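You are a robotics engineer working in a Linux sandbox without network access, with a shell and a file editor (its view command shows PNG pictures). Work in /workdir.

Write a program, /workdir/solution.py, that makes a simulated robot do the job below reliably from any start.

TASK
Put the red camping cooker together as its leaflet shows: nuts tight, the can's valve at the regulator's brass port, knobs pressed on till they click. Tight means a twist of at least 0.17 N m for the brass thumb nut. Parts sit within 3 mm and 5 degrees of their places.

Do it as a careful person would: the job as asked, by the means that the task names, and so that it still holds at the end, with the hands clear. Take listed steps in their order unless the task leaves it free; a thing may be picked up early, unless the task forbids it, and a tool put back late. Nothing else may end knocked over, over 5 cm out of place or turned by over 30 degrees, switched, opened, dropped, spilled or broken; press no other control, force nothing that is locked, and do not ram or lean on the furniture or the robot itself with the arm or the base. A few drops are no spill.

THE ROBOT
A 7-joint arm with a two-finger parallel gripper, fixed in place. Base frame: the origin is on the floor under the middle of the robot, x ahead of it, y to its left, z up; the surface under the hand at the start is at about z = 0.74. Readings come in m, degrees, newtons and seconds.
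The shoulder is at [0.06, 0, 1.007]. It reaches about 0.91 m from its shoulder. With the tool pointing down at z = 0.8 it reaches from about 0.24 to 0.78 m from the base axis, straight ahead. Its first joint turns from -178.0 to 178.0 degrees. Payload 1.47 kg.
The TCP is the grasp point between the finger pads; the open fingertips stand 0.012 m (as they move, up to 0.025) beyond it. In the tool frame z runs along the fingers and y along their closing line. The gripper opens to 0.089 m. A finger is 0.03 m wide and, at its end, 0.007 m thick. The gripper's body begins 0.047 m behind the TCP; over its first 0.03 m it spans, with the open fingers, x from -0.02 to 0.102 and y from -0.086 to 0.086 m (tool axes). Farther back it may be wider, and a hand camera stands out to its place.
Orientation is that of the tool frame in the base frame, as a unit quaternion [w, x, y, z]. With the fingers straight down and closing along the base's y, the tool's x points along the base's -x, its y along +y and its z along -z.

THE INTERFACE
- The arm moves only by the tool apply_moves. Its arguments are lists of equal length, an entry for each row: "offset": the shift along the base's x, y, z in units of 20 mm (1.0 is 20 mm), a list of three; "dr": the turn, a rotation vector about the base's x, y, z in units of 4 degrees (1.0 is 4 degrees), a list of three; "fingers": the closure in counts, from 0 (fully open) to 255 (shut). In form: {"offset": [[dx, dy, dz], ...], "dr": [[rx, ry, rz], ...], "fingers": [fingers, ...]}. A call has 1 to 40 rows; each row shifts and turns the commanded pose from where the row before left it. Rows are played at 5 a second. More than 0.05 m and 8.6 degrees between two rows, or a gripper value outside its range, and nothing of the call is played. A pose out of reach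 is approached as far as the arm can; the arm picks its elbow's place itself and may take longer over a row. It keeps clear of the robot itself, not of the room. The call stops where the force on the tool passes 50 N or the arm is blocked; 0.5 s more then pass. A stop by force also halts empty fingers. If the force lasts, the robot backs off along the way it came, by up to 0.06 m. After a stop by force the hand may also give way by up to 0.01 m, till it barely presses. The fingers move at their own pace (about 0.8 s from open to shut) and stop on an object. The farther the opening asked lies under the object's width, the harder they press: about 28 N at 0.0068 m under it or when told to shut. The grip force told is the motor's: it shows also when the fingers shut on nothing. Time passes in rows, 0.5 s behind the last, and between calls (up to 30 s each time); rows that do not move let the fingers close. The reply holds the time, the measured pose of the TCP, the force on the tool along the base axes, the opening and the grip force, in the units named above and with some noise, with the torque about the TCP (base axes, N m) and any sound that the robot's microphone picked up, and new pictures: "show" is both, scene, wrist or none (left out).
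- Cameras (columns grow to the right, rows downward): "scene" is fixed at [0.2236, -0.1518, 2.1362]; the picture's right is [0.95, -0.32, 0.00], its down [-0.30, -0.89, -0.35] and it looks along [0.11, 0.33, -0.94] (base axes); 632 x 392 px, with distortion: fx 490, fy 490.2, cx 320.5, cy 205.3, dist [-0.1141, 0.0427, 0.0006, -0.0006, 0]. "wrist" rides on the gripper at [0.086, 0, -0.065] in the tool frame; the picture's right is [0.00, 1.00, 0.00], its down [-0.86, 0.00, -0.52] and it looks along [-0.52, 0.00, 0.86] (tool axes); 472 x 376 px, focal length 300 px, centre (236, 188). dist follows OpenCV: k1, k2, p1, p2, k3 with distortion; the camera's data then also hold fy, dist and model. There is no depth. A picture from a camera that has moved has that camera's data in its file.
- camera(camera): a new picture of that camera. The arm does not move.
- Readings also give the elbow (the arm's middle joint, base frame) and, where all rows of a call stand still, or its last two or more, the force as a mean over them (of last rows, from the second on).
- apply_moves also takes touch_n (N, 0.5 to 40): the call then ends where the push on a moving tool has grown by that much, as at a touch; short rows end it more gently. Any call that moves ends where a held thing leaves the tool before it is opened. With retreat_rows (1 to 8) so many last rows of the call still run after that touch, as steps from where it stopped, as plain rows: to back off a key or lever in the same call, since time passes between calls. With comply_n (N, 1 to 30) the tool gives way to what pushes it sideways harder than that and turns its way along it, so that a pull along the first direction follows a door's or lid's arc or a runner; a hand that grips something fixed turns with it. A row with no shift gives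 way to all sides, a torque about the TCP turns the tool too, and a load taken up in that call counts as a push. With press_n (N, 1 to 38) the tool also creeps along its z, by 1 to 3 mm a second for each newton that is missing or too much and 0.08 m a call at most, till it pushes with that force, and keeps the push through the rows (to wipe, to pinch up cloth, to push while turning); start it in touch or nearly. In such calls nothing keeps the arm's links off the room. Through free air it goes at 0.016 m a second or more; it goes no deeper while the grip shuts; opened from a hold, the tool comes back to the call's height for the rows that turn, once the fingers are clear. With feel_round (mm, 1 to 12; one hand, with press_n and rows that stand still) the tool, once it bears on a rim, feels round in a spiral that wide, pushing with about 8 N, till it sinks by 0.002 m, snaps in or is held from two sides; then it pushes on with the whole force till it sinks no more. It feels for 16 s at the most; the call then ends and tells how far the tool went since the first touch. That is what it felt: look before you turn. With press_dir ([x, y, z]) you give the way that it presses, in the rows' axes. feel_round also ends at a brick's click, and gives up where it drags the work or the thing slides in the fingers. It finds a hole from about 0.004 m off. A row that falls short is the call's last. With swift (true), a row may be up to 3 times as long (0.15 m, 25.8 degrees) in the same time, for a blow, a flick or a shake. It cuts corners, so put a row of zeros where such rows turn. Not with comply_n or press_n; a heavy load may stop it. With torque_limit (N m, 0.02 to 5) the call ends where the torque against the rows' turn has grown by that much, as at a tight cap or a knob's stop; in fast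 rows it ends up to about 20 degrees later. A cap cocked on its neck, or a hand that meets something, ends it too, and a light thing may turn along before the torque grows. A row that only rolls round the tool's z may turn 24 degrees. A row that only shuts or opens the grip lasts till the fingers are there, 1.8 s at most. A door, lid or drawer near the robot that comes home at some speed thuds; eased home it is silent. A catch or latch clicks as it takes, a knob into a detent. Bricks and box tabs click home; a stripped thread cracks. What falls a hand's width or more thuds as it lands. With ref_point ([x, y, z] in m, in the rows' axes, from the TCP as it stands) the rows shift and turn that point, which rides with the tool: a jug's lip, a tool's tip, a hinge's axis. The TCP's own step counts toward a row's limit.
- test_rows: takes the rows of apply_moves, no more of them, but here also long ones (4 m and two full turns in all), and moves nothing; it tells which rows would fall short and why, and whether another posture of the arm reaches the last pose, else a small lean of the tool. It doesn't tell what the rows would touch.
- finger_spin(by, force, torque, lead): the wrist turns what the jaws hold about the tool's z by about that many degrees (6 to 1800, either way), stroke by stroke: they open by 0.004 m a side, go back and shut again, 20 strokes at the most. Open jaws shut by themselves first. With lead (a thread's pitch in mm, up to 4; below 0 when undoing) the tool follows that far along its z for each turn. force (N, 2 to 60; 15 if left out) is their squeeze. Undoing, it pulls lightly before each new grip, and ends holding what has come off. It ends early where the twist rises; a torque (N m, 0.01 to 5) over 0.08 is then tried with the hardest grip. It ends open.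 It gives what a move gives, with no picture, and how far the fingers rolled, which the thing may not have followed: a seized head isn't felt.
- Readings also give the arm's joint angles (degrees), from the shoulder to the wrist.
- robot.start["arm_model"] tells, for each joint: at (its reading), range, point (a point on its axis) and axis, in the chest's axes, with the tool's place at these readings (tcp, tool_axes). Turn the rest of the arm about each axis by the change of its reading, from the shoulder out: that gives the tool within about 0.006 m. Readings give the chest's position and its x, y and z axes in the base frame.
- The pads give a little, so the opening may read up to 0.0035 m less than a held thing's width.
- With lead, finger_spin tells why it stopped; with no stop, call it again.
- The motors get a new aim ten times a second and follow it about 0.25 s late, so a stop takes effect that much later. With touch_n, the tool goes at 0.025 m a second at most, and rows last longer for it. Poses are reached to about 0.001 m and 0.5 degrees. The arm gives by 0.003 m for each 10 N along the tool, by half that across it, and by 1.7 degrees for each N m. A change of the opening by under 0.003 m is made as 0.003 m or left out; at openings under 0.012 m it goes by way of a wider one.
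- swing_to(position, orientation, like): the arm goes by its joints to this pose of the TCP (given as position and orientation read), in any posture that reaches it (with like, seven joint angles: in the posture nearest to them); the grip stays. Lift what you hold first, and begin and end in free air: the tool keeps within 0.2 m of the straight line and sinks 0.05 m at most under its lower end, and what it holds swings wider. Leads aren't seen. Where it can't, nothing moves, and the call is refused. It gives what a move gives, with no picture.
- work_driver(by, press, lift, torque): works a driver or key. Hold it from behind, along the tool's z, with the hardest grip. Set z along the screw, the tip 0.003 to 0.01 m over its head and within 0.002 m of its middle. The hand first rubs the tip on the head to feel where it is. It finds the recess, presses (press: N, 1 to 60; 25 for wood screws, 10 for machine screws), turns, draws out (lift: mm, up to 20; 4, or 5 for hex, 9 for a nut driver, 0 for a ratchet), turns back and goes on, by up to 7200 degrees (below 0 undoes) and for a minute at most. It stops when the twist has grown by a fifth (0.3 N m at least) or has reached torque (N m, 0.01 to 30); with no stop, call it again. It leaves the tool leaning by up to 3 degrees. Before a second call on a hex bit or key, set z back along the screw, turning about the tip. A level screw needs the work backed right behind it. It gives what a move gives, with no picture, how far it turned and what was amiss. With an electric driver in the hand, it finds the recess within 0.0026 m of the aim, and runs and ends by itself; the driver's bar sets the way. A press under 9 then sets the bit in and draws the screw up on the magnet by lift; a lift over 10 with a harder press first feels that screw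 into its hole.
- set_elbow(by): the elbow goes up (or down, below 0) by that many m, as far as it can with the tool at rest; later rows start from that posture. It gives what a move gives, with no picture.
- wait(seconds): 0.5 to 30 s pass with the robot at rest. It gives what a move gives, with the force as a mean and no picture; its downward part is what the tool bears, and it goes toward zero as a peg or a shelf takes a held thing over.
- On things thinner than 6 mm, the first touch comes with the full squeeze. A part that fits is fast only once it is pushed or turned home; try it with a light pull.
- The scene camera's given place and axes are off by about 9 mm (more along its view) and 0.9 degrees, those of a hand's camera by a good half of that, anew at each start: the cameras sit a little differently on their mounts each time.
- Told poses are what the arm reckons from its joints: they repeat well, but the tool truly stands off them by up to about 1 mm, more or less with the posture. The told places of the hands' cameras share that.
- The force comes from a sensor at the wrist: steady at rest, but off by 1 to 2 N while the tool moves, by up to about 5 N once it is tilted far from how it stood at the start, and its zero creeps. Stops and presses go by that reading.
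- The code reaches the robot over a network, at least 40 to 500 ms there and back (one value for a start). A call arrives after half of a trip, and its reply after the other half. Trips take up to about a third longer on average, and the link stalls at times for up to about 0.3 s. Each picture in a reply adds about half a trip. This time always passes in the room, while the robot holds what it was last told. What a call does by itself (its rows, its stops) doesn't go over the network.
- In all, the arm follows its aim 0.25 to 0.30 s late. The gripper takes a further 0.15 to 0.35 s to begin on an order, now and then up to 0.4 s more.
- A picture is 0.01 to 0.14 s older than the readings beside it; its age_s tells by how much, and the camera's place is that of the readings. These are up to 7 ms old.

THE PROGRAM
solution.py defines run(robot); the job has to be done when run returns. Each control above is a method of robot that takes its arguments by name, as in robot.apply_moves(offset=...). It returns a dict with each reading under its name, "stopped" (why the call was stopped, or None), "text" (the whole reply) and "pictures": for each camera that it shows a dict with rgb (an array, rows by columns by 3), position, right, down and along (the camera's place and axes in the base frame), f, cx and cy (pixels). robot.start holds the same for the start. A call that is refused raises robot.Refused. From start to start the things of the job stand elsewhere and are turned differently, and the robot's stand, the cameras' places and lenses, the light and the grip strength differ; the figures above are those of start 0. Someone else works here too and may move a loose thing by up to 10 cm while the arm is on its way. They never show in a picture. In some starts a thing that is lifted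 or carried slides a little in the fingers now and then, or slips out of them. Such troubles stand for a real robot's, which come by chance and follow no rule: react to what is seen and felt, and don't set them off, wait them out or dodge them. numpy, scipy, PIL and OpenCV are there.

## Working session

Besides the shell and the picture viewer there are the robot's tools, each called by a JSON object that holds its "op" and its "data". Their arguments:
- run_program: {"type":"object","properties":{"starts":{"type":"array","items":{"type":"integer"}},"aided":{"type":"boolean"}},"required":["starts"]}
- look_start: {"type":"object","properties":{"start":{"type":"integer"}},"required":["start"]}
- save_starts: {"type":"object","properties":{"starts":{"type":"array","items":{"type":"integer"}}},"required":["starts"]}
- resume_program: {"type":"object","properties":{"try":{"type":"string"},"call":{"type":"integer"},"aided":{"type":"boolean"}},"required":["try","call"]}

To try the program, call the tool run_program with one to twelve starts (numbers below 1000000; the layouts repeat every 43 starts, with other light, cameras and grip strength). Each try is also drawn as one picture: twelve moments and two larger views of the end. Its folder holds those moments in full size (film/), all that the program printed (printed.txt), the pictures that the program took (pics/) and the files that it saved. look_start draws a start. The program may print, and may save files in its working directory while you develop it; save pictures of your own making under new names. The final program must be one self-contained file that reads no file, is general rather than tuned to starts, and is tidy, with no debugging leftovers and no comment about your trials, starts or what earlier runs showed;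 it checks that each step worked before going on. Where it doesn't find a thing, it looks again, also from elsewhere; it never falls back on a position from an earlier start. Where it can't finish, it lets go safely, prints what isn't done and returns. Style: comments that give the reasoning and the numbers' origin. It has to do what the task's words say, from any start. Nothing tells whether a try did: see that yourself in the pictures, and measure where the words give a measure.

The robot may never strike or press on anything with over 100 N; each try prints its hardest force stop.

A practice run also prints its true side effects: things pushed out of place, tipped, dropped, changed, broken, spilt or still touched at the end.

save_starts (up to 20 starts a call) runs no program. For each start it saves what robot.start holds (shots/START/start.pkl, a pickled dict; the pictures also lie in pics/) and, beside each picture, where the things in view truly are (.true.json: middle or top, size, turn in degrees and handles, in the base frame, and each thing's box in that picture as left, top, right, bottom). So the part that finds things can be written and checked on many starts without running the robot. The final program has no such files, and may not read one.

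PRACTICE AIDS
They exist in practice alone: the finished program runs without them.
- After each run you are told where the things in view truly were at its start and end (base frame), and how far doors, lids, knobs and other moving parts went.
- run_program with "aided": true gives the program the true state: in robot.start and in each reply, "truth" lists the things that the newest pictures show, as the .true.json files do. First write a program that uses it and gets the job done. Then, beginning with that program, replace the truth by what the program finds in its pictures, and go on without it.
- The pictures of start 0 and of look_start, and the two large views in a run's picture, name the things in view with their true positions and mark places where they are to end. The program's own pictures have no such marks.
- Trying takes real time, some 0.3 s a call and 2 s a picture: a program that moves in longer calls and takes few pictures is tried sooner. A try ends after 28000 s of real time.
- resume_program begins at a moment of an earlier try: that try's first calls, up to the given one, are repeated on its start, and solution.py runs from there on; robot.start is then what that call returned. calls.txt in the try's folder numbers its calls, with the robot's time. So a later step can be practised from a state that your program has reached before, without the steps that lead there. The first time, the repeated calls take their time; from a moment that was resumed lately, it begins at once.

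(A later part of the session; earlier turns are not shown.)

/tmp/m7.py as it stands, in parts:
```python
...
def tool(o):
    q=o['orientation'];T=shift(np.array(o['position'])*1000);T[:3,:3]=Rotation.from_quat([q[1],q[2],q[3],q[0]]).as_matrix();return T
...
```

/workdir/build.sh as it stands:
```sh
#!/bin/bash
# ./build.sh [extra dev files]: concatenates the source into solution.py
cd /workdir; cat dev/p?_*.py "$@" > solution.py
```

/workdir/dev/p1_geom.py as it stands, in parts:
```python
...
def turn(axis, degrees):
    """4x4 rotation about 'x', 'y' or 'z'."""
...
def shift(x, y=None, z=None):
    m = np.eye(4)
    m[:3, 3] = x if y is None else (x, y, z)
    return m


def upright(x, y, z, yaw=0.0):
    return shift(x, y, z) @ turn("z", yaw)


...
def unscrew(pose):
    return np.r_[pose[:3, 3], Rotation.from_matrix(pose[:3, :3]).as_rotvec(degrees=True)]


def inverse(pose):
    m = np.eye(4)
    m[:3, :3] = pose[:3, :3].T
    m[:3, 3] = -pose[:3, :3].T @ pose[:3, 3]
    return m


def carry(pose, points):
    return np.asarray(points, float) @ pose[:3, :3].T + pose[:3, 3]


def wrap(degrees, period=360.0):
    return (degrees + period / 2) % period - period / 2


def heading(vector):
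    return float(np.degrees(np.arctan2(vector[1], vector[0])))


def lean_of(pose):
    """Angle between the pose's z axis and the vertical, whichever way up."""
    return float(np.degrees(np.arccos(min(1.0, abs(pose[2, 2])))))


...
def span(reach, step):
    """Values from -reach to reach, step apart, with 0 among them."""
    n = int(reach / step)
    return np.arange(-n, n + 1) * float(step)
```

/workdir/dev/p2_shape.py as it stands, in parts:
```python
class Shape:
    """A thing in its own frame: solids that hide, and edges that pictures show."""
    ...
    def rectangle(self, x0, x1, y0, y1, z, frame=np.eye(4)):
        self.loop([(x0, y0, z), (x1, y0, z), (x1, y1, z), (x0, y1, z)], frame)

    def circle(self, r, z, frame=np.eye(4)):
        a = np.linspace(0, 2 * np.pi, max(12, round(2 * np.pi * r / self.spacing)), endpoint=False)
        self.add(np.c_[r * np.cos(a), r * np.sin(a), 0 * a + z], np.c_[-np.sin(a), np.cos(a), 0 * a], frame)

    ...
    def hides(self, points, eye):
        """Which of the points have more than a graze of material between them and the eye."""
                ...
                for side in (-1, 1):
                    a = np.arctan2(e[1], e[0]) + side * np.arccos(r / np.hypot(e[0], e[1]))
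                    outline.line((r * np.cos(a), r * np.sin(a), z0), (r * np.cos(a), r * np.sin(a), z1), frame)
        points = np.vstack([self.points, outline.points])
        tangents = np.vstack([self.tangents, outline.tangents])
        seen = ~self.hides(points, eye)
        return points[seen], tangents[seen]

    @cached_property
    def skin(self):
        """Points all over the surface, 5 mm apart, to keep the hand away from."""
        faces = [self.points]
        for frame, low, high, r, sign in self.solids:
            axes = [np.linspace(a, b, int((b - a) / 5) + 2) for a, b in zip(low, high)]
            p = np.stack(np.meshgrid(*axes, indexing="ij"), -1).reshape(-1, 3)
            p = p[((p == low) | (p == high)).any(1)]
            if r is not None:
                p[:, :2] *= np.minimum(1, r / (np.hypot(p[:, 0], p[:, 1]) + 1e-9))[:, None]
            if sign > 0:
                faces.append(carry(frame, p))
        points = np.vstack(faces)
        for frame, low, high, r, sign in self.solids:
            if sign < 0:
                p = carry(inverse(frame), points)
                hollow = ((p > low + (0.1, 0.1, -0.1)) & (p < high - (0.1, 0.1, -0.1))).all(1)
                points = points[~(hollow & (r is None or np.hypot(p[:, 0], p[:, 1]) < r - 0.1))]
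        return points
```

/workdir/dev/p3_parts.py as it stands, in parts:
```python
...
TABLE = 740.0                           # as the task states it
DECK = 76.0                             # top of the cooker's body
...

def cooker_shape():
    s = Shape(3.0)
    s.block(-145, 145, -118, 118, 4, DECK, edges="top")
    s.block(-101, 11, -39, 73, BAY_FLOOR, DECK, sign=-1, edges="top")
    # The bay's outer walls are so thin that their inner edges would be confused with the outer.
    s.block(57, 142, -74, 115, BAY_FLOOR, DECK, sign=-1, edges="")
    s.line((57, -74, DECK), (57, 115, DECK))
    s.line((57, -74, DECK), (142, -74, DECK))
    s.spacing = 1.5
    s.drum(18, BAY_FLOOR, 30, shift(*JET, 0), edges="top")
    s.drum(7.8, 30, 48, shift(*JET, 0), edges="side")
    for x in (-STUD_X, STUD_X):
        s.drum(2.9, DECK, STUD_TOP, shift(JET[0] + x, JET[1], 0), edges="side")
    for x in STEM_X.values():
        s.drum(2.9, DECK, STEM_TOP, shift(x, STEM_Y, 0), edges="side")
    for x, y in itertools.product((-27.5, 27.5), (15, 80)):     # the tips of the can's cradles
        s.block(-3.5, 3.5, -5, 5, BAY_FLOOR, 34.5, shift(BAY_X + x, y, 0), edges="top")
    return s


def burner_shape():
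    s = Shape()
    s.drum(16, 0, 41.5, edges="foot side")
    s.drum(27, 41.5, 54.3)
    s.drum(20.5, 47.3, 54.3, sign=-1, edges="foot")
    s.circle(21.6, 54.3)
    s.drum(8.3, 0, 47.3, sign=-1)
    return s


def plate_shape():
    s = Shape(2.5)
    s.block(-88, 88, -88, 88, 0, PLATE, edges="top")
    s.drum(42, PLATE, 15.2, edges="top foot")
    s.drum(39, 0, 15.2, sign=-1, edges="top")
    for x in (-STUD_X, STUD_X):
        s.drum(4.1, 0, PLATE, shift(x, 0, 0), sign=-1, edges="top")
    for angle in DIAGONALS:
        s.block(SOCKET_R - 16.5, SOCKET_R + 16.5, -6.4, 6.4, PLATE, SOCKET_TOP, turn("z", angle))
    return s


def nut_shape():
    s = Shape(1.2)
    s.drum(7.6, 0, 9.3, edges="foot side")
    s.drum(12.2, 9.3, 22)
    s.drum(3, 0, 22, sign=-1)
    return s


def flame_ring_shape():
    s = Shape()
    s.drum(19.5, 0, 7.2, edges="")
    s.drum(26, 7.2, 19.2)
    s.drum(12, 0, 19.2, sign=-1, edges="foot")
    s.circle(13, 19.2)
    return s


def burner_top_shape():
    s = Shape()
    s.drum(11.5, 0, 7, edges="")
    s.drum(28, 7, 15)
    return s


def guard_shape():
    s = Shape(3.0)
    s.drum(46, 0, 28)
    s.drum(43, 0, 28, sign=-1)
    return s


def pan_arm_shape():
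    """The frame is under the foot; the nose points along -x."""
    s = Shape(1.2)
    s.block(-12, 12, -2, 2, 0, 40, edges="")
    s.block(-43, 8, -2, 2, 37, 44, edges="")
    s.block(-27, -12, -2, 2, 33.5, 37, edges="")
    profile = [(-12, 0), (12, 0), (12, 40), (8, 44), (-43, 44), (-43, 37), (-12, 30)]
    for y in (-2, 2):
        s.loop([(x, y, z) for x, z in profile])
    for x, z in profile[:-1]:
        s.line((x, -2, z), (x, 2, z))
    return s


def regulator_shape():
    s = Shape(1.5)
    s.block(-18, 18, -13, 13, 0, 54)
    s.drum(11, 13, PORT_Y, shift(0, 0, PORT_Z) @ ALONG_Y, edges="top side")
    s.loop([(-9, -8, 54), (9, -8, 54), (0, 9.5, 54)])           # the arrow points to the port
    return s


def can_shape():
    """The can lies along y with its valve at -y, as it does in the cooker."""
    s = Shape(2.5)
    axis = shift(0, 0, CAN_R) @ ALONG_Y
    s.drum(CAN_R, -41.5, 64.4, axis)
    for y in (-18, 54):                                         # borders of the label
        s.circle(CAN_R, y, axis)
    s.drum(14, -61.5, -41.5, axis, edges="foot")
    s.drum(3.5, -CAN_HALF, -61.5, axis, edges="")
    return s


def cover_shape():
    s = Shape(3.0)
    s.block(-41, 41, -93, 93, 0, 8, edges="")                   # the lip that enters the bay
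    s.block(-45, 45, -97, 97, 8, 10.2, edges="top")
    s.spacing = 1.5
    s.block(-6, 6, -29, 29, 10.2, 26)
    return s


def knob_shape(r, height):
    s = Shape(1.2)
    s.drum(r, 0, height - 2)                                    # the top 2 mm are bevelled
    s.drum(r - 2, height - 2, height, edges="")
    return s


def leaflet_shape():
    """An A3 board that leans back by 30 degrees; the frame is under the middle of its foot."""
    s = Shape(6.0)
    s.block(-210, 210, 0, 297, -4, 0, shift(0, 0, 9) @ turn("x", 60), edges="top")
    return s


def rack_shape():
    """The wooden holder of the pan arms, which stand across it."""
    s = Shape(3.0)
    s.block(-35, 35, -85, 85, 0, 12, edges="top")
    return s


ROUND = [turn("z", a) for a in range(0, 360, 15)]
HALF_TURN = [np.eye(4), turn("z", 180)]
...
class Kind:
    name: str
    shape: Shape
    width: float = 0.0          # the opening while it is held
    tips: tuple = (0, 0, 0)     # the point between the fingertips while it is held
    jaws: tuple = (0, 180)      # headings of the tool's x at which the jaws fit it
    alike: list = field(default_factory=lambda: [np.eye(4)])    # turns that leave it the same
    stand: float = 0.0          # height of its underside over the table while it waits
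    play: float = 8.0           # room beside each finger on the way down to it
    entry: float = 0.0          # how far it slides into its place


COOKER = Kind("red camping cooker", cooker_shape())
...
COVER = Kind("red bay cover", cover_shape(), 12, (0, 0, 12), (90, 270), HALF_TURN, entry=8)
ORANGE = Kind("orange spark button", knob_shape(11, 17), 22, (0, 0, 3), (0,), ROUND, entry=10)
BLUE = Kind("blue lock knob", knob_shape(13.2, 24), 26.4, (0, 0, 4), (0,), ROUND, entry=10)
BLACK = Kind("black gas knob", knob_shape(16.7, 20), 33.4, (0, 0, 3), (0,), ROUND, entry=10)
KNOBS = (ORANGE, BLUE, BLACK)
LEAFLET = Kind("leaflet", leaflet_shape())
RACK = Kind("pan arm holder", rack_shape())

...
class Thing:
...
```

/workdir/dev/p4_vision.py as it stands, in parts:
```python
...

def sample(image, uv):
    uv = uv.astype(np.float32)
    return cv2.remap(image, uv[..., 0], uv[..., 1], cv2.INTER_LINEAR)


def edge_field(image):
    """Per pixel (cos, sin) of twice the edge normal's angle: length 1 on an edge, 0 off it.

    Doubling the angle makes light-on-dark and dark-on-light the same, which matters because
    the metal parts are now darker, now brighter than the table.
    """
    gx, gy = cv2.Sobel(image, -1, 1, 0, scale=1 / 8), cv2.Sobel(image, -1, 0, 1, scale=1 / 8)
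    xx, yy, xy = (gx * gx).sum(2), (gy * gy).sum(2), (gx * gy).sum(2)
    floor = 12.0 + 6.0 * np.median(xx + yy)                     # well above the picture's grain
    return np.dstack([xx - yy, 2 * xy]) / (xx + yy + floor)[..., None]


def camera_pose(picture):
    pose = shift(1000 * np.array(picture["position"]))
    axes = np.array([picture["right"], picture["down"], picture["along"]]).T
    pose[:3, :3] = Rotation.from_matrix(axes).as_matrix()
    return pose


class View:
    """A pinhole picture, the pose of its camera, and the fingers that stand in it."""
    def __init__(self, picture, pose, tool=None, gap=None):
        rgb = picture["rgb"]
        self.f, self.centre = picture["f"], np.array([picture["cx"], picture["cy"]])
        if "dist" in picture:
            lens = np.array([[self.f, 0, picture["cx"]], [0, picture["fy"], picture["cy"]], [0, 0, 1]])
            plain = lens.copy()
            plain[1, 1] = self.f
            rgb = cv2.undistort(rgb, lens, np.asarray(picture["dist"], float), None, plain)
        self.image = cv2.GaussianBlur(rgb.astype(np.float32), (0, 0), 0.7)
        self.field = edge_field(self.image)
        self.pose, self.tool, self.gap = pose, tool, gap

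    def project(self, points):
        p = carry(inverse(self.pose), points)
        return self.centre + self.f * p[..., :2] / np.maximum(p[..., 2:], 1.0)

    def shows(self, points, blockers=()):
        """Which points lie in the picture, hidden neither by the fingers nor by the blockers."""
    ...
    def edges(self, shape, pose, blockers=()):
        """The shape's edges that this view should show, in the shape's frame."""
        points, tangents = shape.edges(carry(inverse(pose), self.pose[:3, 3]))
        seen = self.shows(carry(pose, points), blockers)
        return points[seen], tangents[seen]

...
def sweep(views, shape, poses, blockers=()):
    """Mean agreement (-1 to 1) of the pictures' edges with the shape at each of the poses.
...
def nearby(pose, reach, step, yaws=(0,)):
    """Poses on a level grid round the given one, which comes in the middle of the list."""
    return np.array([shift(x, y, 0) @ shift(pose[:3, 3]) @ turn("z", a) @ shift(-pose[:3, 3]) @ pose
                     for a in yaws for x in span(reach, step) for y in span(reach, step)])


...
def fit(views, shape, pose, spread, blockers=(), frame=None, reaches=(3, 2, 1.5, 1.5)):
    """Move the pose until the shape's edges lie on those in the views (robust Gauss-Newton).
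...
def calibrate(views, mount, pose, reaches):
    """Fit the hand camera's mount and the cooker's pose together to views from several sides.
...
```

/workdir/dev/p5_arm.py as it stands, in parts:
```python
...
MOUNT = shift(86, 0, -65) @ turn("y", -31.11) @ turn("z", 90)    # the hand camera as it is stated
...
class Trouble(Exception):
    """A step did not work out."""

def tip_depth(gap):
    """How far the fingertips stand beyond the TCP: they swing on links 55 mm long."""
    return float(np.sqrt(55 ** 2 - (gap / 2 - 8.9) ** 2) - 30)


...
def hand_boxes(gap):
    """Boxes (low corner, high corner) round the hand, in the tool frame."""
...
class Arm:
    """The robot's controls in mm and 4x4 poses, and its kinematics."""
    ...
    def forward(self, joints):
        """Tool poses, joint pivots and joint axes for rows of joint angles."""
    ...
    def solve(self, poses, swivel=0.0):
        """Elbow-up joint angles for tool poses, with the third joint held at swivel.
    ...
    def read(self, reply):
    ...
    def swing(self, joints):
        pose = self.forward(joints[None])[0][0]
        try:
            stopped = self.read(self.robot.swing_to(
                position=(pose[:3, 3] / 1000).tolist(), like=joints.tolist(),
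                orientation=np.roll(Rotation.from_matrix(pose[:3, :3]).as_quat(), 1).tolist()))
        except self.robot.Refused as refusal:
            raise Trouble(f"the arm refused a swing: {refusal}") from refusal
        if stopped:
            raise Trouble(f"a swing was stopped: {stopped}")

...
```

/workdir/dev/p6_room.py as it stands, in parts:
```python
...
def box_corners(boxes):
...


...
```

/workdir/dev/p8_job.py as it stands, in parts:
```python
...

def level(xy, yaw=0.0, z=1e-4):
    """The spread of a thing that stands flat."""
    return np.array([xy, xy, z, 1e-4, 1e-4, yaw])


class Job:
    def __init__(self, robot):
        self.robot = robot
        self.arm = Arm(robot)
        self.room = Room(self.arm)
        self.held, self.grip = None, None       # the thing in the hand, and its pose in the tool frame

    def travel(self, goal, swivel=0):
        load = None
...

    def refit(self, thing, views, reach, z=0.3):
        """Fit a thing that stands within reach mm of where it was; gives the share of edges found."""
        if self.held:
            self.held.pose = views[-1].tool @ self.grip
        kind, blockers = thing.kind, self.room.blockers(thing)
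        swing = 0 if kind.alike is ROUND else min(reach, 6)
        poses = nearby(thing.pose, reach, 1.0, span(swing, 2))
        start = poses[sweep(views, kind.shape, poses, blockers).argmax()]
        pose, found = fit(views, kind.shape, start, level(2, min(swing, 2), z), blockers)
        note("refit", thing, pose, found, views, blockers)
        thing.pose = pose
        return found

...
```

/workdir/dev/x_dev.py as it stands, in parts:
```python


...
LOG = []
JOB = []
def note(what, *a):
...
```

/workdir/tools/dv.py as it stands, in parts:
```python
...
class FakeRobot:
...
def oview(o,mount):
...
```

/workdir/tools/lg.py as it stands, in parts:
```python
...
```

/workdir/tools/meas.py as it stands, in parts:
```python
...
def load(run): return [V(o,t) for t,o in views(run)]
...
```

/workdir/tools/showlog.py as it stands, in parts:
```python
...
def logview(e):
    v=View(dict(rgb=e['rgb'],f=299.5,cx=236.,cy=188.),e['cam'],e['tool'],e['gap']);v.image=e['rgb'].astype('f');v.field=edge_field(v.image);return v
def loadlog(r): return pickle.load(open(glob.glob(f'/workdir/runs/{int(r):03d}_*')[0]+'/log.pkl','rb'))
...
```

```bash
cd /workdir
python3 - <<'E'
p='/workdir/dev/p4_vision.py';s=open(p).read()
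s=s.replace('''def edge_field(image):''','''def edge_field(image, floor=None):''')
s=s.replace('''    the metal parts are now darker, now brighter than the table.
''','''    the metal parts are now darker, now brighter than the table.  Also gives the floor, the
    squared contrast that counts as half an edge.
''')
s=s.replace('''    floor = 12.0 + 6.0 * np.median(xx + yy)                     # well above the picture's grain
    return np.dstack([xx - yy, 2 * xy]) / (xx + yy + floor)[..., None]
''','''    floor = floor or 12.0 + 6.0 * float(np.median(xx + yy))     # well above the picture's grain
    return np.dstack([xx - yy, 2 * xy]) / (xx + yy + floor)[..., None], floor
''').replace("self.field = edge_field(self.image)","self.field, self.floor = edge_field(self.image)")
s=s.replace('''    def project(self, points):''','''    @cached_property
    def hsv(self):
        """Hue, saturation and value, balanced so that the brightest pale surface is white."""
        pixels = self.image[::4, ::4].reshape(-1, 3)
        darkest = pixels.min(1)
        low, high = np.percentile(darkest, (75, 95))
        white = np.median(pixels[(darkest >= low) & (darkest <= high)], axis=0)
        return cv2.cvtColor(self.image / white, cv2.COLOR_RGB2HSV)

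    def painted(self, colour):
        hue, saturation, value = self.hsv.transpose(2, 0, 1)
        middle, width, least, most, brightest = COLOURS[colour]
        return ((np.abs(wrap(hue - middle)) <= width) & (saturation >= least) & (saturation <= most)
                & (value <= brightest))

    def on_level(self, uv, z):
        """Where the rays of these pixels meet the height z."""
        rays = np.c_[(uv - self.centre) / self.f, np.ones(len(uv))] @ self.pose[:3, :3].T
        return self.pose[:3, 3] + rays * (z - self.pose[2, 3]) / np.minimum(rays[:, 2:], -1e-3)

    def project(self, points):''')
s=s.replace('''def sample(image, uv):''','''# Middle and half width of the hue, least and most saturation, and most value of each colour.
COLOURS = {"red": (0, 14, 0.5, 1, 9), "orange": (22, 11, 0.55, 1, 9), "brass": (45, 15, 0.35, 1, 9),
           "wood": (36, 14, 0.2, 0.8, 9), "blue": (220, 25, 0.4, 1, 9), "black": (0, 180, 0, 0.6, 0.4),
           "grey": (0, 180, 0, 0.3, 9)}


def sample(image, uv):''')
open(p,'w').write(s)
for p in ('/workdir/tools/showlog.py',):
    s=open(p).read().replace("v.field=edge_field(v.image)","v.field=edge_field(v.image)[0]");open(p,'w').write(s)
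p='/workdir/dev/p3_parts.py';s=open(p).read()
s=s.replace('''    shape: Shape
''','''    shape: Shape
    colour: str
''')
for k,c in (('cooker_shape()','red'),('burner_shape()','grey'),('plate_shape()','grey'),('nut_shape()','brass'),('flame_ring_shape()','brass'),('burner_top_shape()','black'),('guard_shape()','grey'),('pan_arm_shape()','black'),('regulator_shape()','grey'),('can_shape()','orange'),('cover_shape()','red'),('knob_shape(11, 17)','orange'),('knob_shape(13.2, 24)','blue'),('knob_shape(16.7, 20)','black'),('leaflet_shape()','grey'),('rack_shape()','wood')):
    assert '", '+k in s,k
    s=s.replace('", '+k,'", '+k+f', "{c}"')
s=s.replace('''def rack_shape():''','''def table_shape():
    s = Shape(12.0)
    s.rectangle(-450, 450, -350, 350, 0)
    return s


def rack_shape():''').replace('''RACK = Kind(''','''TABLE_TOP = Kind("table", table_shape(), "grey", alike=HALF_TURN)
RACK = Kind(''')
open(p,'w').write(s)
E
cat > dev/p7_search.py <<'E'


# ---------------------------------------------------------------- searching

class Plan:
    """The views' edges laid on level planes and averaged: a plan of the place, height by height.

    An edge that truly lies at a plane's height falls on the same spot from every view, while
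    edges at other heights smear out.
    """
    CELL = 1.5

    def __init__(self, views, frame, half_x, half_y, hiders=()):
        self.views, self.size = views, (int(2 * half_x / self.CELL), int(2 * half_y / self.CELL))
        self.corner = frame @ shift(-half_x, -half_y, 0)
        self.masks, self.levels = [], {}
        for view in views:
            mask = np.zeros(view.image.shape[:2], np.uint8)
            mask[3:-3, 3:-3] = 1
            clouds = [carry(t.pose, t.kind.shape.points) for t in hiders]
            if view.tool is not None:
                clouds += [carry(view.tool, box_corners([box])) for box in hand_boxes(round(view.gap))[[0, 1, 4, 5]]]
            for cloud in clouds:
                cv2.fillConvexPoly(mask, cv2.convexHull(view.project(cloud).clip(-9e3, 9e3).astype(np.int32)), 0)
            self.masks.append(cv2.erode(mask, np.ones((5, 5))))

    def level(self, z):
        if z not in self.levels:
            total, count = 0.0, np.float32(0.5)
            for view, mask in zip(self.views, self.masks):
                to_camera = (inverse(view.pose) @ self.corner @ shift(0, 0, z))[:3, [0, 1, 3]]
                lens = np.array([[view.f, 0, view.centre[0]], [0, view.f, view.centre[1]], [0, 0, 1]])
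                warp = dict(M=lens @ to_camera * (self.CELL, self.CELL, 1), dsize=self.size,
                            flags=cv2.INTER_LINEAR | cv2.WARP_INVERSE_MAP)
                seen = cv2.warpPerspective(mask, **warp)[..., None]
                total = total + seen * edge_field(cv2.warpPerspective(view.image, **warp), view.floor)[0]
                count = count + seen
            self.levels[z] = total / count
        return self.levels[z]

    def candidates(self, kind, rest, count, yaws=None):
        """The likeliest poses of a thing that rests so (its pose relative to a level frame).

        Big things are sought on a coarser plan, so that steps of 4 degrees do for all sizes.
        """
        points, tangents = kind.shape.edges(carry(inverse(rest), (0, 0, 5000)))
        points, tangents = carry(rest, points), tangents @ rest[:3, :3].T
        flat = np.flatnonzero(np.abs(tangents[:, 2]) < 0.3)
        flat = flat[np.linspace(0, len(flat) - 1, min(len(flat), 90)).astype(int)]
        points, tangents = points[flat], tangents[flat]
        radius = np.hypot(points[:, 0], points[:, 1]).max()
        coarser = int(max(1, radius / 25 / self.CELL + 0.5))
        cell, rim = coarser * self.CELL, int(radius / coarser / self.CELL) + 2
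        heights, width, height = 4 * np.round(points[:, 2] / 4), self.size[0] // coarser, self.size[1] // coarser
        fields = {z: np.pad(cv2.resize(self.level(z)[:height * coarser, :width * coarser], (width, height),
                                       interpolation=cv2.INTER_AREA).transpose(2, 0, 1),
                            ((0, 0), (rim, rim), (rim, rim))) for z in set(heights)}
        if yaws is None:
            yaws = [0] if kind.alike is ROUND and lean_of(rest) < 1 else range(0, 360, 4)
        best, best_yaw = np.full((height, width), -1, np.float32), np.zeros((height, width))
        for yaw in yaws:
            score = np.zeros_like(best)
            cells = np.round(carry(turn("z", yaw), points) / cell).astype(int) + rim
            angles = 2 * (np.arctan2(tangents[:, 1], tangents[:, 0]) + np.radians(yaw + 90))
            for (x, y, _), angle, z in zip(cells, angles, heights):
                for channel, share in zip(fields[z], (np.cos(angle), np.sin(angle))):
                    score = cv2.scaleAdd(channel[y:y + height, x:x + width], share, score)
            best_yaw[score > best] = yaw
            best = np.maximum(best, score)
        poses = []
        for _ in range(count):
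            y, x = np.unravel_index(best.argmax(), best.shape)
            place = np.array([x, y]) * cell + (cell - self.CELL) / 2
            poses.append(self.corner @ upright(*place, 0, best_yaw[y, x]) @ rest)
            cv2.circle(best, (int(x), int(y)), max(4, rim // 4), -1, -1)
        return poses, cell


def tint(views, kind, pose, blockers=()):
    """The share of a thing's surface in sight that has its colour."""
    skin = kind.shape.skin[len(kind.shape.points):]
    skin, hits = skin[::len(skin) // 150 + 1], [0.0]
    for view in views:
        facing = carry(pose, skin[~kind.shape.hides(skin, carry(inverse(pose), view.pose[:3, 3]))])
        u, v = view.project(facing[view.shows(facing, blockers)]).round().astype(int).T
        hits.extend(view.painted(kind.colour)[v, u])
    return float(np.mean(hits))


def sharpen(views, kind, pose, reach, blockers=()):
    """From a pose within reach mm to the fitted one; also gives how well the edges agree there."""
    radius = np.linalg.norm(kind.shape.points[:, :2], axis=1).max()
    spins = kind.alike is not ROUND or lean_of(pose) > 1
    while reach > 1:
        step = max(1.0, reach / 4)
        poses = nearby(pose, reach, step, np.degrees(span(reach, step) / radius) if spins else (0,))
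        pose, reach = poses[sweep(views, kind.shape, poses, blockers).argmax()], step
    pose, _ = fit(views, kind.shape, pose, level(2, 2 * spins), blockers)
    return pose, float(sweep(views, kind.shape, [pose], blockers)[0])


def level(xy, yaw=0.0, z=0.0):
    """The spread of a thing that stands flat."""
    return np.array([xy, xy, z, 0, 0, yaw])


def aim(eye, target, roll=0.0):
    """The tool pose that has the camera at eye look at target; at roll 0 it is on the hand's far side."""
    along = (target - eye) / np.linalg.norm(target - eye)
    right = np.cross(along, turn("z", heading(eye) + roll)[:3, 0])
    right /= np.linalg.norm(right)
    camera = shift(eye)
    camera[:3, :3] = np.array([right, np.cross(along, right), along]).T
    return camera @ inverse(MOUNT)


def reddest_spot(view):
    """Where, within the arm's reach, the view shows the most red at about the cooker's height."""
    spots = view.on_level(np.argwhere(view.painted("red"))[:, ::-1], TABLE + 60)
    spots = spots[np.hypot(spots[:, 0], spots[:, 1]) < 900]
    spots = spots[::len(spots) // 600 + 1]
    if len(spots) < 20:
        return None
    near = np.linalg.norm(spots[:, None] - spots, axis=2) < 150
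    return spots[near[near.sum(1).argmax()]].mean(0)
E
python3 - <<'E'
p='/workdir/dev/p8_job.py';s=open(p).read()
a=s.index("def level(");b=s.index("class Job")
open(p,'w').write(s[:a]+s[b:])
E
cat > /tmp/t4.py <<'E'
exec(open('/workdir/tools/dv.py').read())
out=[]
for n in range(43):
    s=FakeRobot(n).start;p=s['pictures']['scene'];v=View(p,camera_pose(p))
    c=[t for t in json.load(open(f'shots/{n}/pics/000_scene.true.json'))['things'] if 'cooker' in t['name']]
    g=reddest_spot(v);out.append((n,int(np.linalg.norm(g[:2]-1000*np.array(c[0]['centre'][:2]))) if c and g is not None else None))
print(out)
L=[o for o in pickle.load(open('runs/008_start45/log.pkl','rb')) if 'wrist' in o.get('pictures',{})]
for o in L[:4]:
    v=oview(o,MOUNT);t=time.time();g=reddest_spot(v);pl=Plan([v],upright(g[0],g[1],TABLE),330,330);ps,cell=pl.candidates(COOKER,np.eye(4),3)
    for p in ps:
        q,sc=sharpen([v],COOKER,p,cell*1.5);print(unscrew(q)[[0,1,5]],round(sc,2),round(tint([v],COOKER,q),2),end=' | ')
    print(round(time.time()-t,1))
E
python3 /tmp/t4.py
```

```text
[(0, 155), (1, 39), (2, 26), (3, 54), (4, 18), (5, 23), (6, 13), (7, 108), (8, 12), (9, 10), (10, 53), (11, 16), (12, 33), (13, 11), (14, 26), (15, 27), (16, 170), (17, 6), (18, 72), (19, 13), (20, 22), (21, 116), (22, 9), (23, 74), (24, 17), (25, 22), (26, 36), (27, 23), (28, 108), (29, 31), (30, 164), (31, 7), (32, 15), (33, 26), (34, 15), (35, 35), (36, 5), (37, 9), (38, 33), (39, 208), (40, 35), (41, 110), (42, 6)]
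[513.81 -82.61 -91.4 ] 0.76 0.66 | [ 475.09 -196.05  -93.33] 0.21 0.44 | [576.26 -56.31  -2.1 ] 0.49 0.77 | 0.3
[514.36 -75.88 -91.43] 0.85 0.5 | [550.3   12.83  88.6 ] 0.51 0.77 | [575.32 -95.31  -1.72] 0.24 0.28 | 0.3
[510.52 -80.82 -91.45] 0.85 0.42 | [546.67   7.91  88.51] 0.55 0.73 | [484.34 -18.12 178.26] 0.39 0.65 | 0.3
[519.05 -79.93 -91.39] 0.83 0.46 | [580.17 -98.86  -1.6 ] 0.25 0.28 | [555.19   8.71  88.44] 0.56 0.76 | 0.3
```

```bash
cd /workdir; python3 - <<'E'
p='/workdir/dev/p8_job.py';s=open(p).read()
s=s.replace('''    def refit(self''','''    def gaze(self, target, offset, roll=0.0):
        """A view of the target from this offset, or from nearer the base if that is out of reach."""
        eye = target + offset
        inward = -np.r_[eye[:2], 0] / np.linalg.norm(eye[:2])
        for pull in (0, 50, -50, 100, -100, 150, 220, 300):
            goal = aim(eye + pull * inward, target, roll)
            if self.arm.solve([goal])[1][0] > 3:
                try:
                    self.travel(goal)
                    return [self.arm.look()]
                except NoWay:
                    continue
        return []

    def find_cooker(self):
        """Look where the scene camera shows red, and failing that all along the front."""
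        arm, picture = self.arm, self.robot.start["pictures"]["scene"]
        guesses = [reddest_spot(View(picture, camera_pose(picture)))]
        guesses += [carry(turn("z", a), (520, 0, TABLE + DECK)) for a in (0, 40, -25, 70)]
        for guess in (g for g in guesses if g is not None):
            # The hand may start close to a wall, so it turns away from there before it unfolds.
            arm.swing(np.r_[arm.joints[0] + heading(guess) - heading(arm.tool[:3, 3]), arm.joints[1:]])
            for _ in range(2):
                eye = carry(turn("z", heading(guess)), (450, 0, TABLE + 480))
                views = self.gaze(guess, eye - guess)
                plan = Plan(views, upright(*guess[:2], TABLE), 350, 350)
                poses, cell = plan.candidates(COOKER, np.eye(4), 4)
                pose, score = max((sharpen(views, COOKER, p, 1.5 * cell) for p in poses), key=lambda f: f[1])
                note("cooker", unscrew(pose), score, tint(views, COOKER, pose))
                if score > 0.62 and tint(views, COOKER, pose) > 0.2:
                    return Thing(COOKER, pose)
                guess = reddest_spot(views[0]) if views else None
                if guess is None:
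                    break
        raise Trouble("the cooker was not found")

    def calibrate_camera(self):
        middle = carry(self.cooker.pose, (0, 0, DECK))
        views = []
        for roll, slant in ((0, 0), (90, 0), (90, 31), (0, 31), (-90, 31), (-90, 0)):
            offset = turn("z", heading(middle) + roll) @ turn("y", slant) @ (0, 0, 320, 0)
            views += self.gaze(middle, offset[:3], roll)
        self.arm.mount, self.cooker.pose = calibrate(views, MOUNT, self.cooker.pose, (12, 9, 6, 4, 3, 2, 1.5, 1.5))
        note("mount", unscrew(inverse(MOUNT) @ self.arm.mount), unscrew(self.cooker.pose), len(views))
        return views

    def overview(self, height=420):
        """Views of the whole table.  The hand stays near the cooker, away from any wall."""
        frame = upright(*self.cooker.pose[:2, 3], TABLE, heading(self.cooker.pose[:3, 3]))
        views = []
        for ahead, left in ((-1, -1), (1, -1), (1, 0), (1, 1), (-1, 1), (-1, 0)):
            target = carry(frame, (-20 + 130 * ahead, 290 * left, 0))
            views += self.gaze(target, carry(frame, (-40 + 80 * ahead, 220 * left, height)) - target)
        return views

    def refit(self''',1)
open(p,'w').write(s)
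p='/workdir/dev/p5_arm.py';s=open(p).read()
s=s.replace('''def tip_depth(gap):''','''class NoWay(Trouble):
    """A pose is out of reach or the way to it is blocked; nothing has moved."""


def tip_depth(gap):''');open(p,'w').write(s)
p='/workdir/dev/p6_room.py';s=open(p).read().replace("raise Trouble(","raise NoWay(");open(p,'w').write(s)
E
cat > dev/x_a3.py <<'E'
def run(robot):
    job = Job(robot); JOB.append(job); rec = []
    look = job.arm.look
    def spy():
        r = robot.camera(camera='wrist'); p = r['pictures']['wrist']
        rec.append(dict(pictures=r['pictures'], position=job.arm.reply['position'], finger_gap=job.arm.reply['finger_gap'], truth=r.get('truth')))
        return oview(rec[-1], job.arm.mount)
    def oview(o,mount):
        p=o['pictures']['wrist'];tool=shift(1000*np.array(o['position']));tool[:3,:3]=camera_pose(p)[:3,:3]@MOUNT[:3,:3].T
        return View(p,tool@mount,tool,1000*o['finger_gap'])
    job.arm.look = spy
    try:
        job.cooker = job.find_cooker(); job.room.things.append(job.cooker)
        job.calibrate_camera(); n = len(rec)
        job.overview()
    finally:
        pickle.dump(dict(rec=rec, n=n, mount=job.arm.mount, cooker=job.cooker.pose, scene=robot.start['pictures']['scene']), open('survey.pkl', 'wb'))
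E
./build.sh dev/x_dev.py dev/x_a3.py
```

```text
(no output)
```

{"op": "run_program", "data": {"starts": [1,6,7,31], "aided": true}}

```text
start 1: the program ran to its end; ended at 52 s after 40 calls; force stops 0; side effects: none; picture: runs/015_start1/film.png
truly, at the start (base frame, m): red camping cooker middle [0.442, 0.428, 0.784], turned 134.0 degrees; burner body middle [0.276, 0.538, 0.767], turned -126.0 degrees; brass flame ring middle [0.178, 0.303, 0.749], turned -30.0 degrees; black burner top middle [0.321, 0.314, 0.748], turned -44.0 degrees; steel drip plate middle [0.098, 0.507, 0.748], turned -38.0 degrees; wind guard ring middle [0.158, 0.681, 0.754], turned 143.0 degrees; black pan arm middle [0.455, 0.093, 0.774], turned -48.0 degrees; black pan arm middle [0.486, 0.121, 0.774], turned -48.0 degrees; black pan arm middle [0.517, 0.149, 0.774], turned -48.0 degrees; black pan arm middle [0.548, 0.178, 0.774], turned -48.0 degrees; gas regulator middle [0.553, -0.021, 0.767], turned 53.0 degrees; slim butane can middle [0.662, 0.139, 0.771], turned -45.0 degrees; red bay cover middle [0.742, 0.255, 0.753], turned -130.0 degrees; brass thumb nut middle [0.294, 0.211, 0.751], turned -28.0 degrees; brass thumb nut middle [0.349, 0.144, 0.751], turned 110.0 degrees; black gas knob middle [0.577, 0.052, 0.75], turned -54.0 degrees
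truly, at the end (base frame, m): red camping cooker middle [0.442, 0.428, 0.784], turned 134.0 degrees; burner body middle [0.276, 0.538, 0.767], turned -126.0 degrees; brass flame ring middle [0.178, 0.303, 0.749], turned -30.0 degrees; black burner top middle [0.321, 0.314, 0.748], turned -44.0 degrees; steel drip plate middle [0.098, 0.507, 0.748], turned -38.0 degrees; wind guard ring middle [0.158, 0.681, 0.754], turned 143.0 degrees; black pan arm middle [0.455, 0.093, 0.774], turned -48.0 degrees; black pan arm middle [0.486, 0.121, 0.774], turned -48.0 degrees; black pan arm middle [0.517, 0.149, 0.774], turned -48.0 degrees; black pan arm middle [0.548, 0.178, 0.774], turned -48.0 degrees; gas regulator middle [0.553, -0.021, 0.767], turned 53.0 degrees; slim butane can middle [0.662, 0.139, 0.771], turned -45.0 degrees; red bay cover middle [0.742, 0.255, 0.753], turned -130.0 degrees; brass thumb nut middle [0.294, 0.211, 0.751], turned -28.0 degrees; brass thumb nut middle [0.349, 0.144, 0.751], turned 110.0 degrees; black gas knob middle [0.577, 0.052, 0.75], turned -54.0 degrees
   cooker [440.06 425.18 740.     0.    -0.   133.55] 0.8816830552233255 0.5858585858585859
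   mount [-2.87  0.41  3.44  0.37  0.24  0.08] [442.23 427.97 739.09  -0.     0.   133.44] 6

start 6: the program crashed; ended at 0 s after 1 calls; force stops 0; side effects: none; picture: runs/015_start6/film.png
truly, at the start (base frame, m): red camping cooker middle [0.548, 0.372, 0.784], turned -43.0 degrees; burner body middle [0.662, 0.503, 0.767], turned -61.0 degrees; brass flame ring middle [0.471, 0.571, 0.749], turned 42.0 degrees; black burner top middle [0.332, 0.282, 0.748], turned 47.0 degrees; steel drip plate middle [0.246, 0.492, 0.748], turned 53.0 degrees; wind guard ring middle [0.362, 0.631, 0.754], turned 109.0 degrees; black pan arm middle [0.577, 0.11, 0.774], turned -48.0 degrees; black pan arm middle [0.608, 0.138, 0.774], turned -48.0 degrees; black pan arm middle [0.639, 0.166, 0.774], turned -48.0 degrees; black pan arm middle [0.671, 0.194, 0.774], turned -48.0 degrees; gas regulator middle [0.655, 0.011, 0.767], turned -21.0 degrees; slim butane can middle [0.82, 0.137, 0.771], turned -56.0 degrees; red bay cover middle [0.786, 0.277, 0.753], turned -40.0 degrees; brass thumb nut middle [0.433, 0.253, 0.751], turned -7.0 degrees; brass thumb nut middle [0.492, 0.175, 0.751], turned -158.0 degrees; black gas knob middle [0.692, 0.081, 0.75], turned -53.0 degrees
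truly, at the end (base frame, m): red camping cooker middle [0.548, 0.372, 0.784], turned -43.0 degrees; burner body middle [0.662, 0.503, 0.767], turned -61.0 degrees; brass flame ring middle [0.471, 0.571, 0.749], turned 42.0 degrees; black burner top middle [0.332, 0.282, 0.748], turned 47.0 degrees; steel drip plate middle [0.246, 0.492, 0.748], turned 53.0 degrees; wind guard ring middle [0.362, 0.631, 0.754], turned 109.0 degrees; black pan arm middle [0.577, 0.11, 0.774], turned -48.0 degrees; black pan arm middle [0.608, 0.138, 0.774], turned -48.0 degrees; black pan arm middle [0.639, 0.166, 0.774], turned -48.0 degrees; black pan arm middle [0.671, 0.194, 0.774], turned -48.0 degrees; gas regulator middle [0.655, 0.011, 0.767], turned -21.0 degrees; slim butane can middle [0.82, 0.137, 0.771], turned -56.0 degrees; red bay cover middle [0.786, 0.277, 0.753], turned -40.0 degrees; brass thumb nut middle [0.433, 0.253, 0.751], turned -7.0 degrees; brass thumb nut middle [0.492, 0.175, 0.751], turned -158.0 degrees; black gas knob middle [0.692, 0.081, 0.75], turned -53.0 degrees
Traceback (most recent call last):
  File "solution.py", line 719, in swing
    stopped = self.read(self.robot.swing_to(
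                        ~~~~~~~~~~~~~~~~~~~^
Refused: it found no way there; nothing moved

The above exception was the direct cause of the following exception:

Traceback (most recent call last):
  File "solution.py", line 1203, in run
    job.cooker = job.find_cooker(); job.room.things.append(job.cooker)
                 ~~~~~~~~~~~~~~~^^
  File "solution.py", line 1071, in find_cooker
    arm.swing(np.r_[arm.joints[0] + heading(guess) - heading(arm.tool[:3, 3]), arm.joints[1:]])
    ~~~~~~~~~^^^^^^^^^^^^^^^^^^^^^^^^^^^^^^^^^^^^^^^^^^^^^^^^^^^^^^^^^^^^^^^^^^^^^^^^^^^^^^^^^^
  File "solution.py", line 723, in swing
    raise Trouble(f"the arm refused a swing: {refusal}") from refusal
<run_path>.Trouble: the arm refused a swing: it found no way there; nothing moved

During handling of the above exception, another exception occurred:

Traceback (most recent call last):
  File "solution.py", line 1207, in run
    pickle.dump(dict(rec=rec, n=n, mount=job.arm.mount, cooker=job.cooker.pose, scene=robot.start['pictures']['scene']), open('survey.pkl', 'wb'))
                                ^
UnboundLocalError: cannot access local variable 'n' where it is not associated with a value

start 7: the program ran to its end; ended at 52 s after 40 calls; force stops 0; side effects: none; picture: runs/015_start7/film.png
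truly, at the start (base frame, m): red camping cooker middle [0.528, 0.305, 0.784], turned -46.0 degrees; burner body middle [0.407, 0.463, 0.767], turned 150.0 degrees; brass flame ring middle [0.319, 0.258, 0.749], turned -127.0 degrees; black burner top middle [0.378, 0.179, 0.748], turned -45.0 degrees; steel drip plate middle [0.223, 0.41, 0.748], turned 69.0 degrees; wind guard ring middle [0.422, 0.633, 0.754], turned -126.0 degrees; black pan arm middle [0.515, -0.003, 0.774], turned -47.0 degrees; black pan arm middle [0.546, 0.025, 0.774], turned -47.0 degrees; black pan arm middle [0.577, 0.054, 0.774], turned -47.0 degrees; black pan arm middle [0.607, 0.083, 0.774], turned -47.0 degrees; gas regulator middle [0.595, -0.046, 0.767], turned 81.0 degrees; slim butane can middle [0.862, 0.107, 0.771], turned -43.0 degrees; red bay cover middle [0.728, 0.168, 0.753], turned -43.0 degrees; brass thumb nut middle [0.415, 0.136, 0.751], turned 44.0 degrees; brass thumb nut middle [0.511, 0.107, 0.751], turned 41.0 degrees; black gas knob middle [0.752, 0.019, 0.75], turned -18.0 degrees
truly, at the end (base frame, m): red camping cooker middle [0.528, 0.305, 0.784], turned -46.0 degrees; burner body middle [0.407, 0.463, 0.767], turned 150.0 degrees; brass flame ring middle [0.319, 0.258, 0.749], turned -127.0 degrees; black burner top middle [0.378, 0.179, 0.748], turned -45.0 degrees; steel drip plate middle [0.223, 0.41, 0.748], turned 69.0 degrees; wind guard ring middle [0.422, 0.633, 0.754], turned -126.0 degrees; black pan arm middle [0.515, -0.003, 0.774], turned -47.0 degrees; black pan arm middle [0.546, 0.025, 0.774], turned -47.0 degrees; black pan arm middle [0.577, 0.054, 0.774], turned -47.0 degrees; black pan arm middle [0.607, 0.083, 0.774], turned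 -47.0 degrees; gas regulator middle [0.595, -0.046, 0.767], turned 81.0 degrees; slim butane can middle [0.862, 0.107, 0.771], turned -43.0 degrees; red bay cover middle [0.728, 0.168, 0.753], turned -43.0 degrees; brass thumb nut middle [0.415, 0.136, 0.751], turned 44.0 degrees; brass thumb nut middle [0.511, 0.107, 0.751], turned 41.0 degrees; black gas knob middle [0.752, 0.019, 0.75], turned -18.0 degrees
   cooker [527.11 309.47 740.     0.    -0.   -46.25] 0.7620825223603316 0.8571428571428571
   mount [ 2.91  0.04  7.64 -0.18 -0.07  0.45] [526.86 306.23 739.42   0.     0.   -46.35] 6

start 31: the program crashed; ended at 31 s after 23 calls; force stops 0; side effects: none; picture: runs/015_start31/film.png
truly, at the start (base frame, m): red camping cooker middle [0.502, 0.067, 0.784], turned -90.0 degrees; burner body middle [0.669, 0.208, 0.767], turned -1.0 degrees; brass flame ring middle [0.595, 0.439, 0.749], turned -93.0 degrees; black burner top middle [0.325, 0.12, 0.748], turned -39.0 degrees; steel drip plate middle [0.37, 0.352, 0.748], turned 86.0 degrees; wind guard ring middle [0.605, 0.325, 0.754], turned -31.0 degrees; black pan arm middle [0.322, -0.132, 0.774], turned -90.0 degrees; black pan arm middle [0.364, -0.132, 0.774], turned -90.0 degrees; black pan arm middle [0.406, -0.132, 0.774], turned -90.0 degrees; black pan arm middle [0.448, -0.132, 0.774], turned -90.0 degrees; gas regulator middle [0.3, -0.224, 0.767], turned 115.0 degrees; slim butane can middle [0.525, -0.249, 0.771], turned -87.0 degrees; red bay cover middle [0.599, -0.148, 0.753], turned -90.0 degrees; brass thumb nut middle [0.317, 0.028, 0.751], turned -72.0 degrees; brass thumb nut middle [0.286, -0.052, 0.751], turned 55.0 degrees; black gas knob middle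 [0.405, -0.219, 0.75], turned -173.0 degrees
truly, at the end (base frame, m): red camping cooker middle [0.502, 0.067, 0.784], turned -90.0 degrees; burner body middle [0.669, 0.208, 0.767], turned -1.0 degrees; brass flame ring middle [0.595, 0.439, 0.749], turned -93.0 degrees; black burner top middle [0.325, 0.12, 0.748], turned -39.0 degrees; steel drip plate middle [0.37, 0.352, 0.748], turned 86.0 degrees; wind guard ring middle [0.605, 0.325, 0.754], turned -31.0 degrees; black pan arm middle [0.322, -0.132, 0.774], turned -90.0 degrees; black pan arm middle [0.364, -0.132, 0.774], turned -90.0 degrees; black pan arm middle [0.406, -0.132, 0.774], turned -90.0 degrees; black pan arm middle [0.448, -0.132, 0.774], turned -90.0 degrees; gas regulator middle [0.3, -0.224, 0.767], turned 115.0 degrees; slim butane can middle [0.525, -0.249, 0.771], turned -87.0 degrees; red bay cover middle [0.599, -0.148, 0.753], turned -90.0 degrees; brass thumb nut middle [0.317, 0.028, 0.751], turned -72.0 degrees; brass thumb nut middle [0.286, -0.052, 0.751], turned 55.0 degrees; orange spark button middle [0.693, -0.27, 0.748], turned -108.0 degrees
   cooker [500.19  68.7  740.    -0.     0.   -89.15] 0.848904516944651 0.7575757575757576
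   mount [-0.7   1.73  0.15  0.41  0.35  1.05] [501.67  66.75 739.66  -0.     0.   -90.29] 6
Traceback (most recent call last):
  File "solution.py", line 719, in swing
    stopped = self.read(self.robot.swing_to(
                        ~~~~~~~~~~~~~~~~~~~^
Refused: it found no way there; nothing moved

The above exception was the direct cause of the following exception:

Traceback (most recent call last):
  File "solution.py", line 1205, in run
    job.overview()
    ~~~~~~~~~~~~^^
  File "solution.py", line 1102, in overview
    views += self.gaze(target, carry(frame, (-40 + 80 * ahead, 220 * left, height)) - target)
             ~~~~~~~~~^^^^^^^^^^^^^^^^^^^^^^^^^^^^^^^^^^^^^^^^^^^^^^^^^^^^^^^^^^^^^^^^^^^^^^^
  File "solution.py", line 1058, in gaze
    self.travel(goal)
    ~~~~~~~~~~~^^^^^^
  File "solution.py", line 1046, in travel
    self.arm.swing(joints)
    ~~~~~~~~~~~~~~^^^^^^^^
  File "solution.py", line 723, in swing
    raise Trouble(f"the arm refused a swing: {refusal}") from refusal
<run_path>.Trouble: the arm refused a swing: it found no way there; nothing moved
```

```bash
cd /workdir; cat > dev/x_a4.py <<'E'
def run(robot):
    arm = Arm(robot); q0 = arm.joints.copy(); print(q0, arm.tool[:3,3])
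    def t(q):
        q = np.array(q, float); a = arm.joints.copy()
        try: arm.swing(q); print('ok ', a.round(), q.round(), (arm.joints - q).round(1))
        except Trouble as e: print('REF', a.round(), q.round(), arm.forward(q[None])[0][0][:3,3].round())
    for d in (52, 45, 30, 10, 30, 45, 52, 60, 0): t(q0 + [d,0,0,0,0,0,0])
    for q in ([0,0,0,100,0,80,0],[60,0,0,100,0,80,0],[0,0,0,100,0,80,160],[0,0,0,100,0,80,-160],[-20,-20,0,130,0,20,0],[30,-30,0,130,40,10,90],[30,-10,0,100,-60,40,-90],[0,0,0,100,0,80,0]): t(q)
E
./build.sh dev/x_dev.py dev/x_a4.py; tail -3 runs/015_start31/calls.txt; python3 - <<'E'
exec(open('/workdir/tools/dv.py').read())
for n in range(43): print(n,np.array(FakeRobot(n).start['joint angles']).round(),end='; ' if n%3<2 else '\n')
E
```

```text
20 28.9 s swing_to
21 30.0 s apply_moves
22 30.2 s camera
0 [  39.   -5.    0.  104.    0.   81. -140.]; 1 [  63.    4.    0.   96.    0.   80. -116.]; 2 [  80.  -20.  -44.  113.  -14.   82. -140.]
3 [-44. -16.  22. 116.   6.  78. 156.]; 4 [-71.   2.  27.  99.  -1.  79. 137.]; 5 [  63.  -52.  -47.  127.  -36.   94. -153.]
6 [-92. -45.  49. 124.  32.  90. 127.]; 7 [  68.  -28.    2.  128.    1.   80. -110.]; 8 [  72.  -21.    0.  123.    0.   78. -108.]
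9 [  50.    3.    1.   96.   -0.   81. -129.]; 10 [-58.   2.  18. 107.  -1.  71. 140.]; 11 [-47. -14.  28. 111.   6.  81. 159.]
12 [-30.   1.  -4.  93.   0.  86. 146.]; 13 [-65.   0.  -1. 106.   0.  74. 114.]; 14 [  59.  -21.    0.  120.    0.   81. -121.]
15 [-33. -18.  17. 120.   5.  78. 162.]; 16 [  47.   -4.    2.   98.    0.   86. -132.]; 17 [  81.  -44.  -51.  118.  -32.   93. -142.]
18 [  85.  -20.  -48.  112.  -15.   82. -140.]; 19 [  58.   -3.    1.  108.    0.   75. -121.]; 20 [-37. -11.  -2. 113.  -0.  78. 141.]
21 [  82.  -58.  -47.  122.  -39.  102. -137.]; 22 [  62.   -9.    1.  108.    0.   82. -117.]; 23 [  73.  -50.  -49.  122.  -36.   95. -146.]
24 [  65.  -22.    1.  120.    0.   82. -114.]; 25 [  72.   -2.    3.   96.    0.   86. -106.]; 26 [-47. -14.  -0. 111.   0.  83. 133.]
27 [  83.  -45.  -45.  116.  -30.   98. -137.]; 28 [  59.  -18.   -0.  124.   -0.   74. -121.]; 29 [  68.  -34.  -31.  119.  -17.   90. -139.]
30 [  91.  -31.  -63.  109.  -27.   87. -146.]; 31 [-40. -16.  25. 122.   7.  72. 162.]; 32 [  67.  -21.  -31.  120.  -11.   79. -140.]
33 [-49. -17.  -1. 113.  -0.  84. 130.]; 34 [  78.   -5.    1.  103.    0.   82. -101.]; 35 [  53.  -15.  -18.  117.   -4.   77. -143.]
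36 [-62. -18.  -0. 119.  -0.  78. 118.]; 37 [-60. -13.   0. 112.   0.  81. 120.]; 38 [  82.  -58.  -47.  122.  -39.  102. -138.]
39 [  39.    2.    2.   99.   -0.   79. -139.]; 40 [  82.  -46.  -52.  125.  -34.   88. -138.]; 41 [  68.  -12.    1.  109.    0.   83. -111.]
42 [-33.   1.  -3. 107.   0.  71. 144.]; 
```

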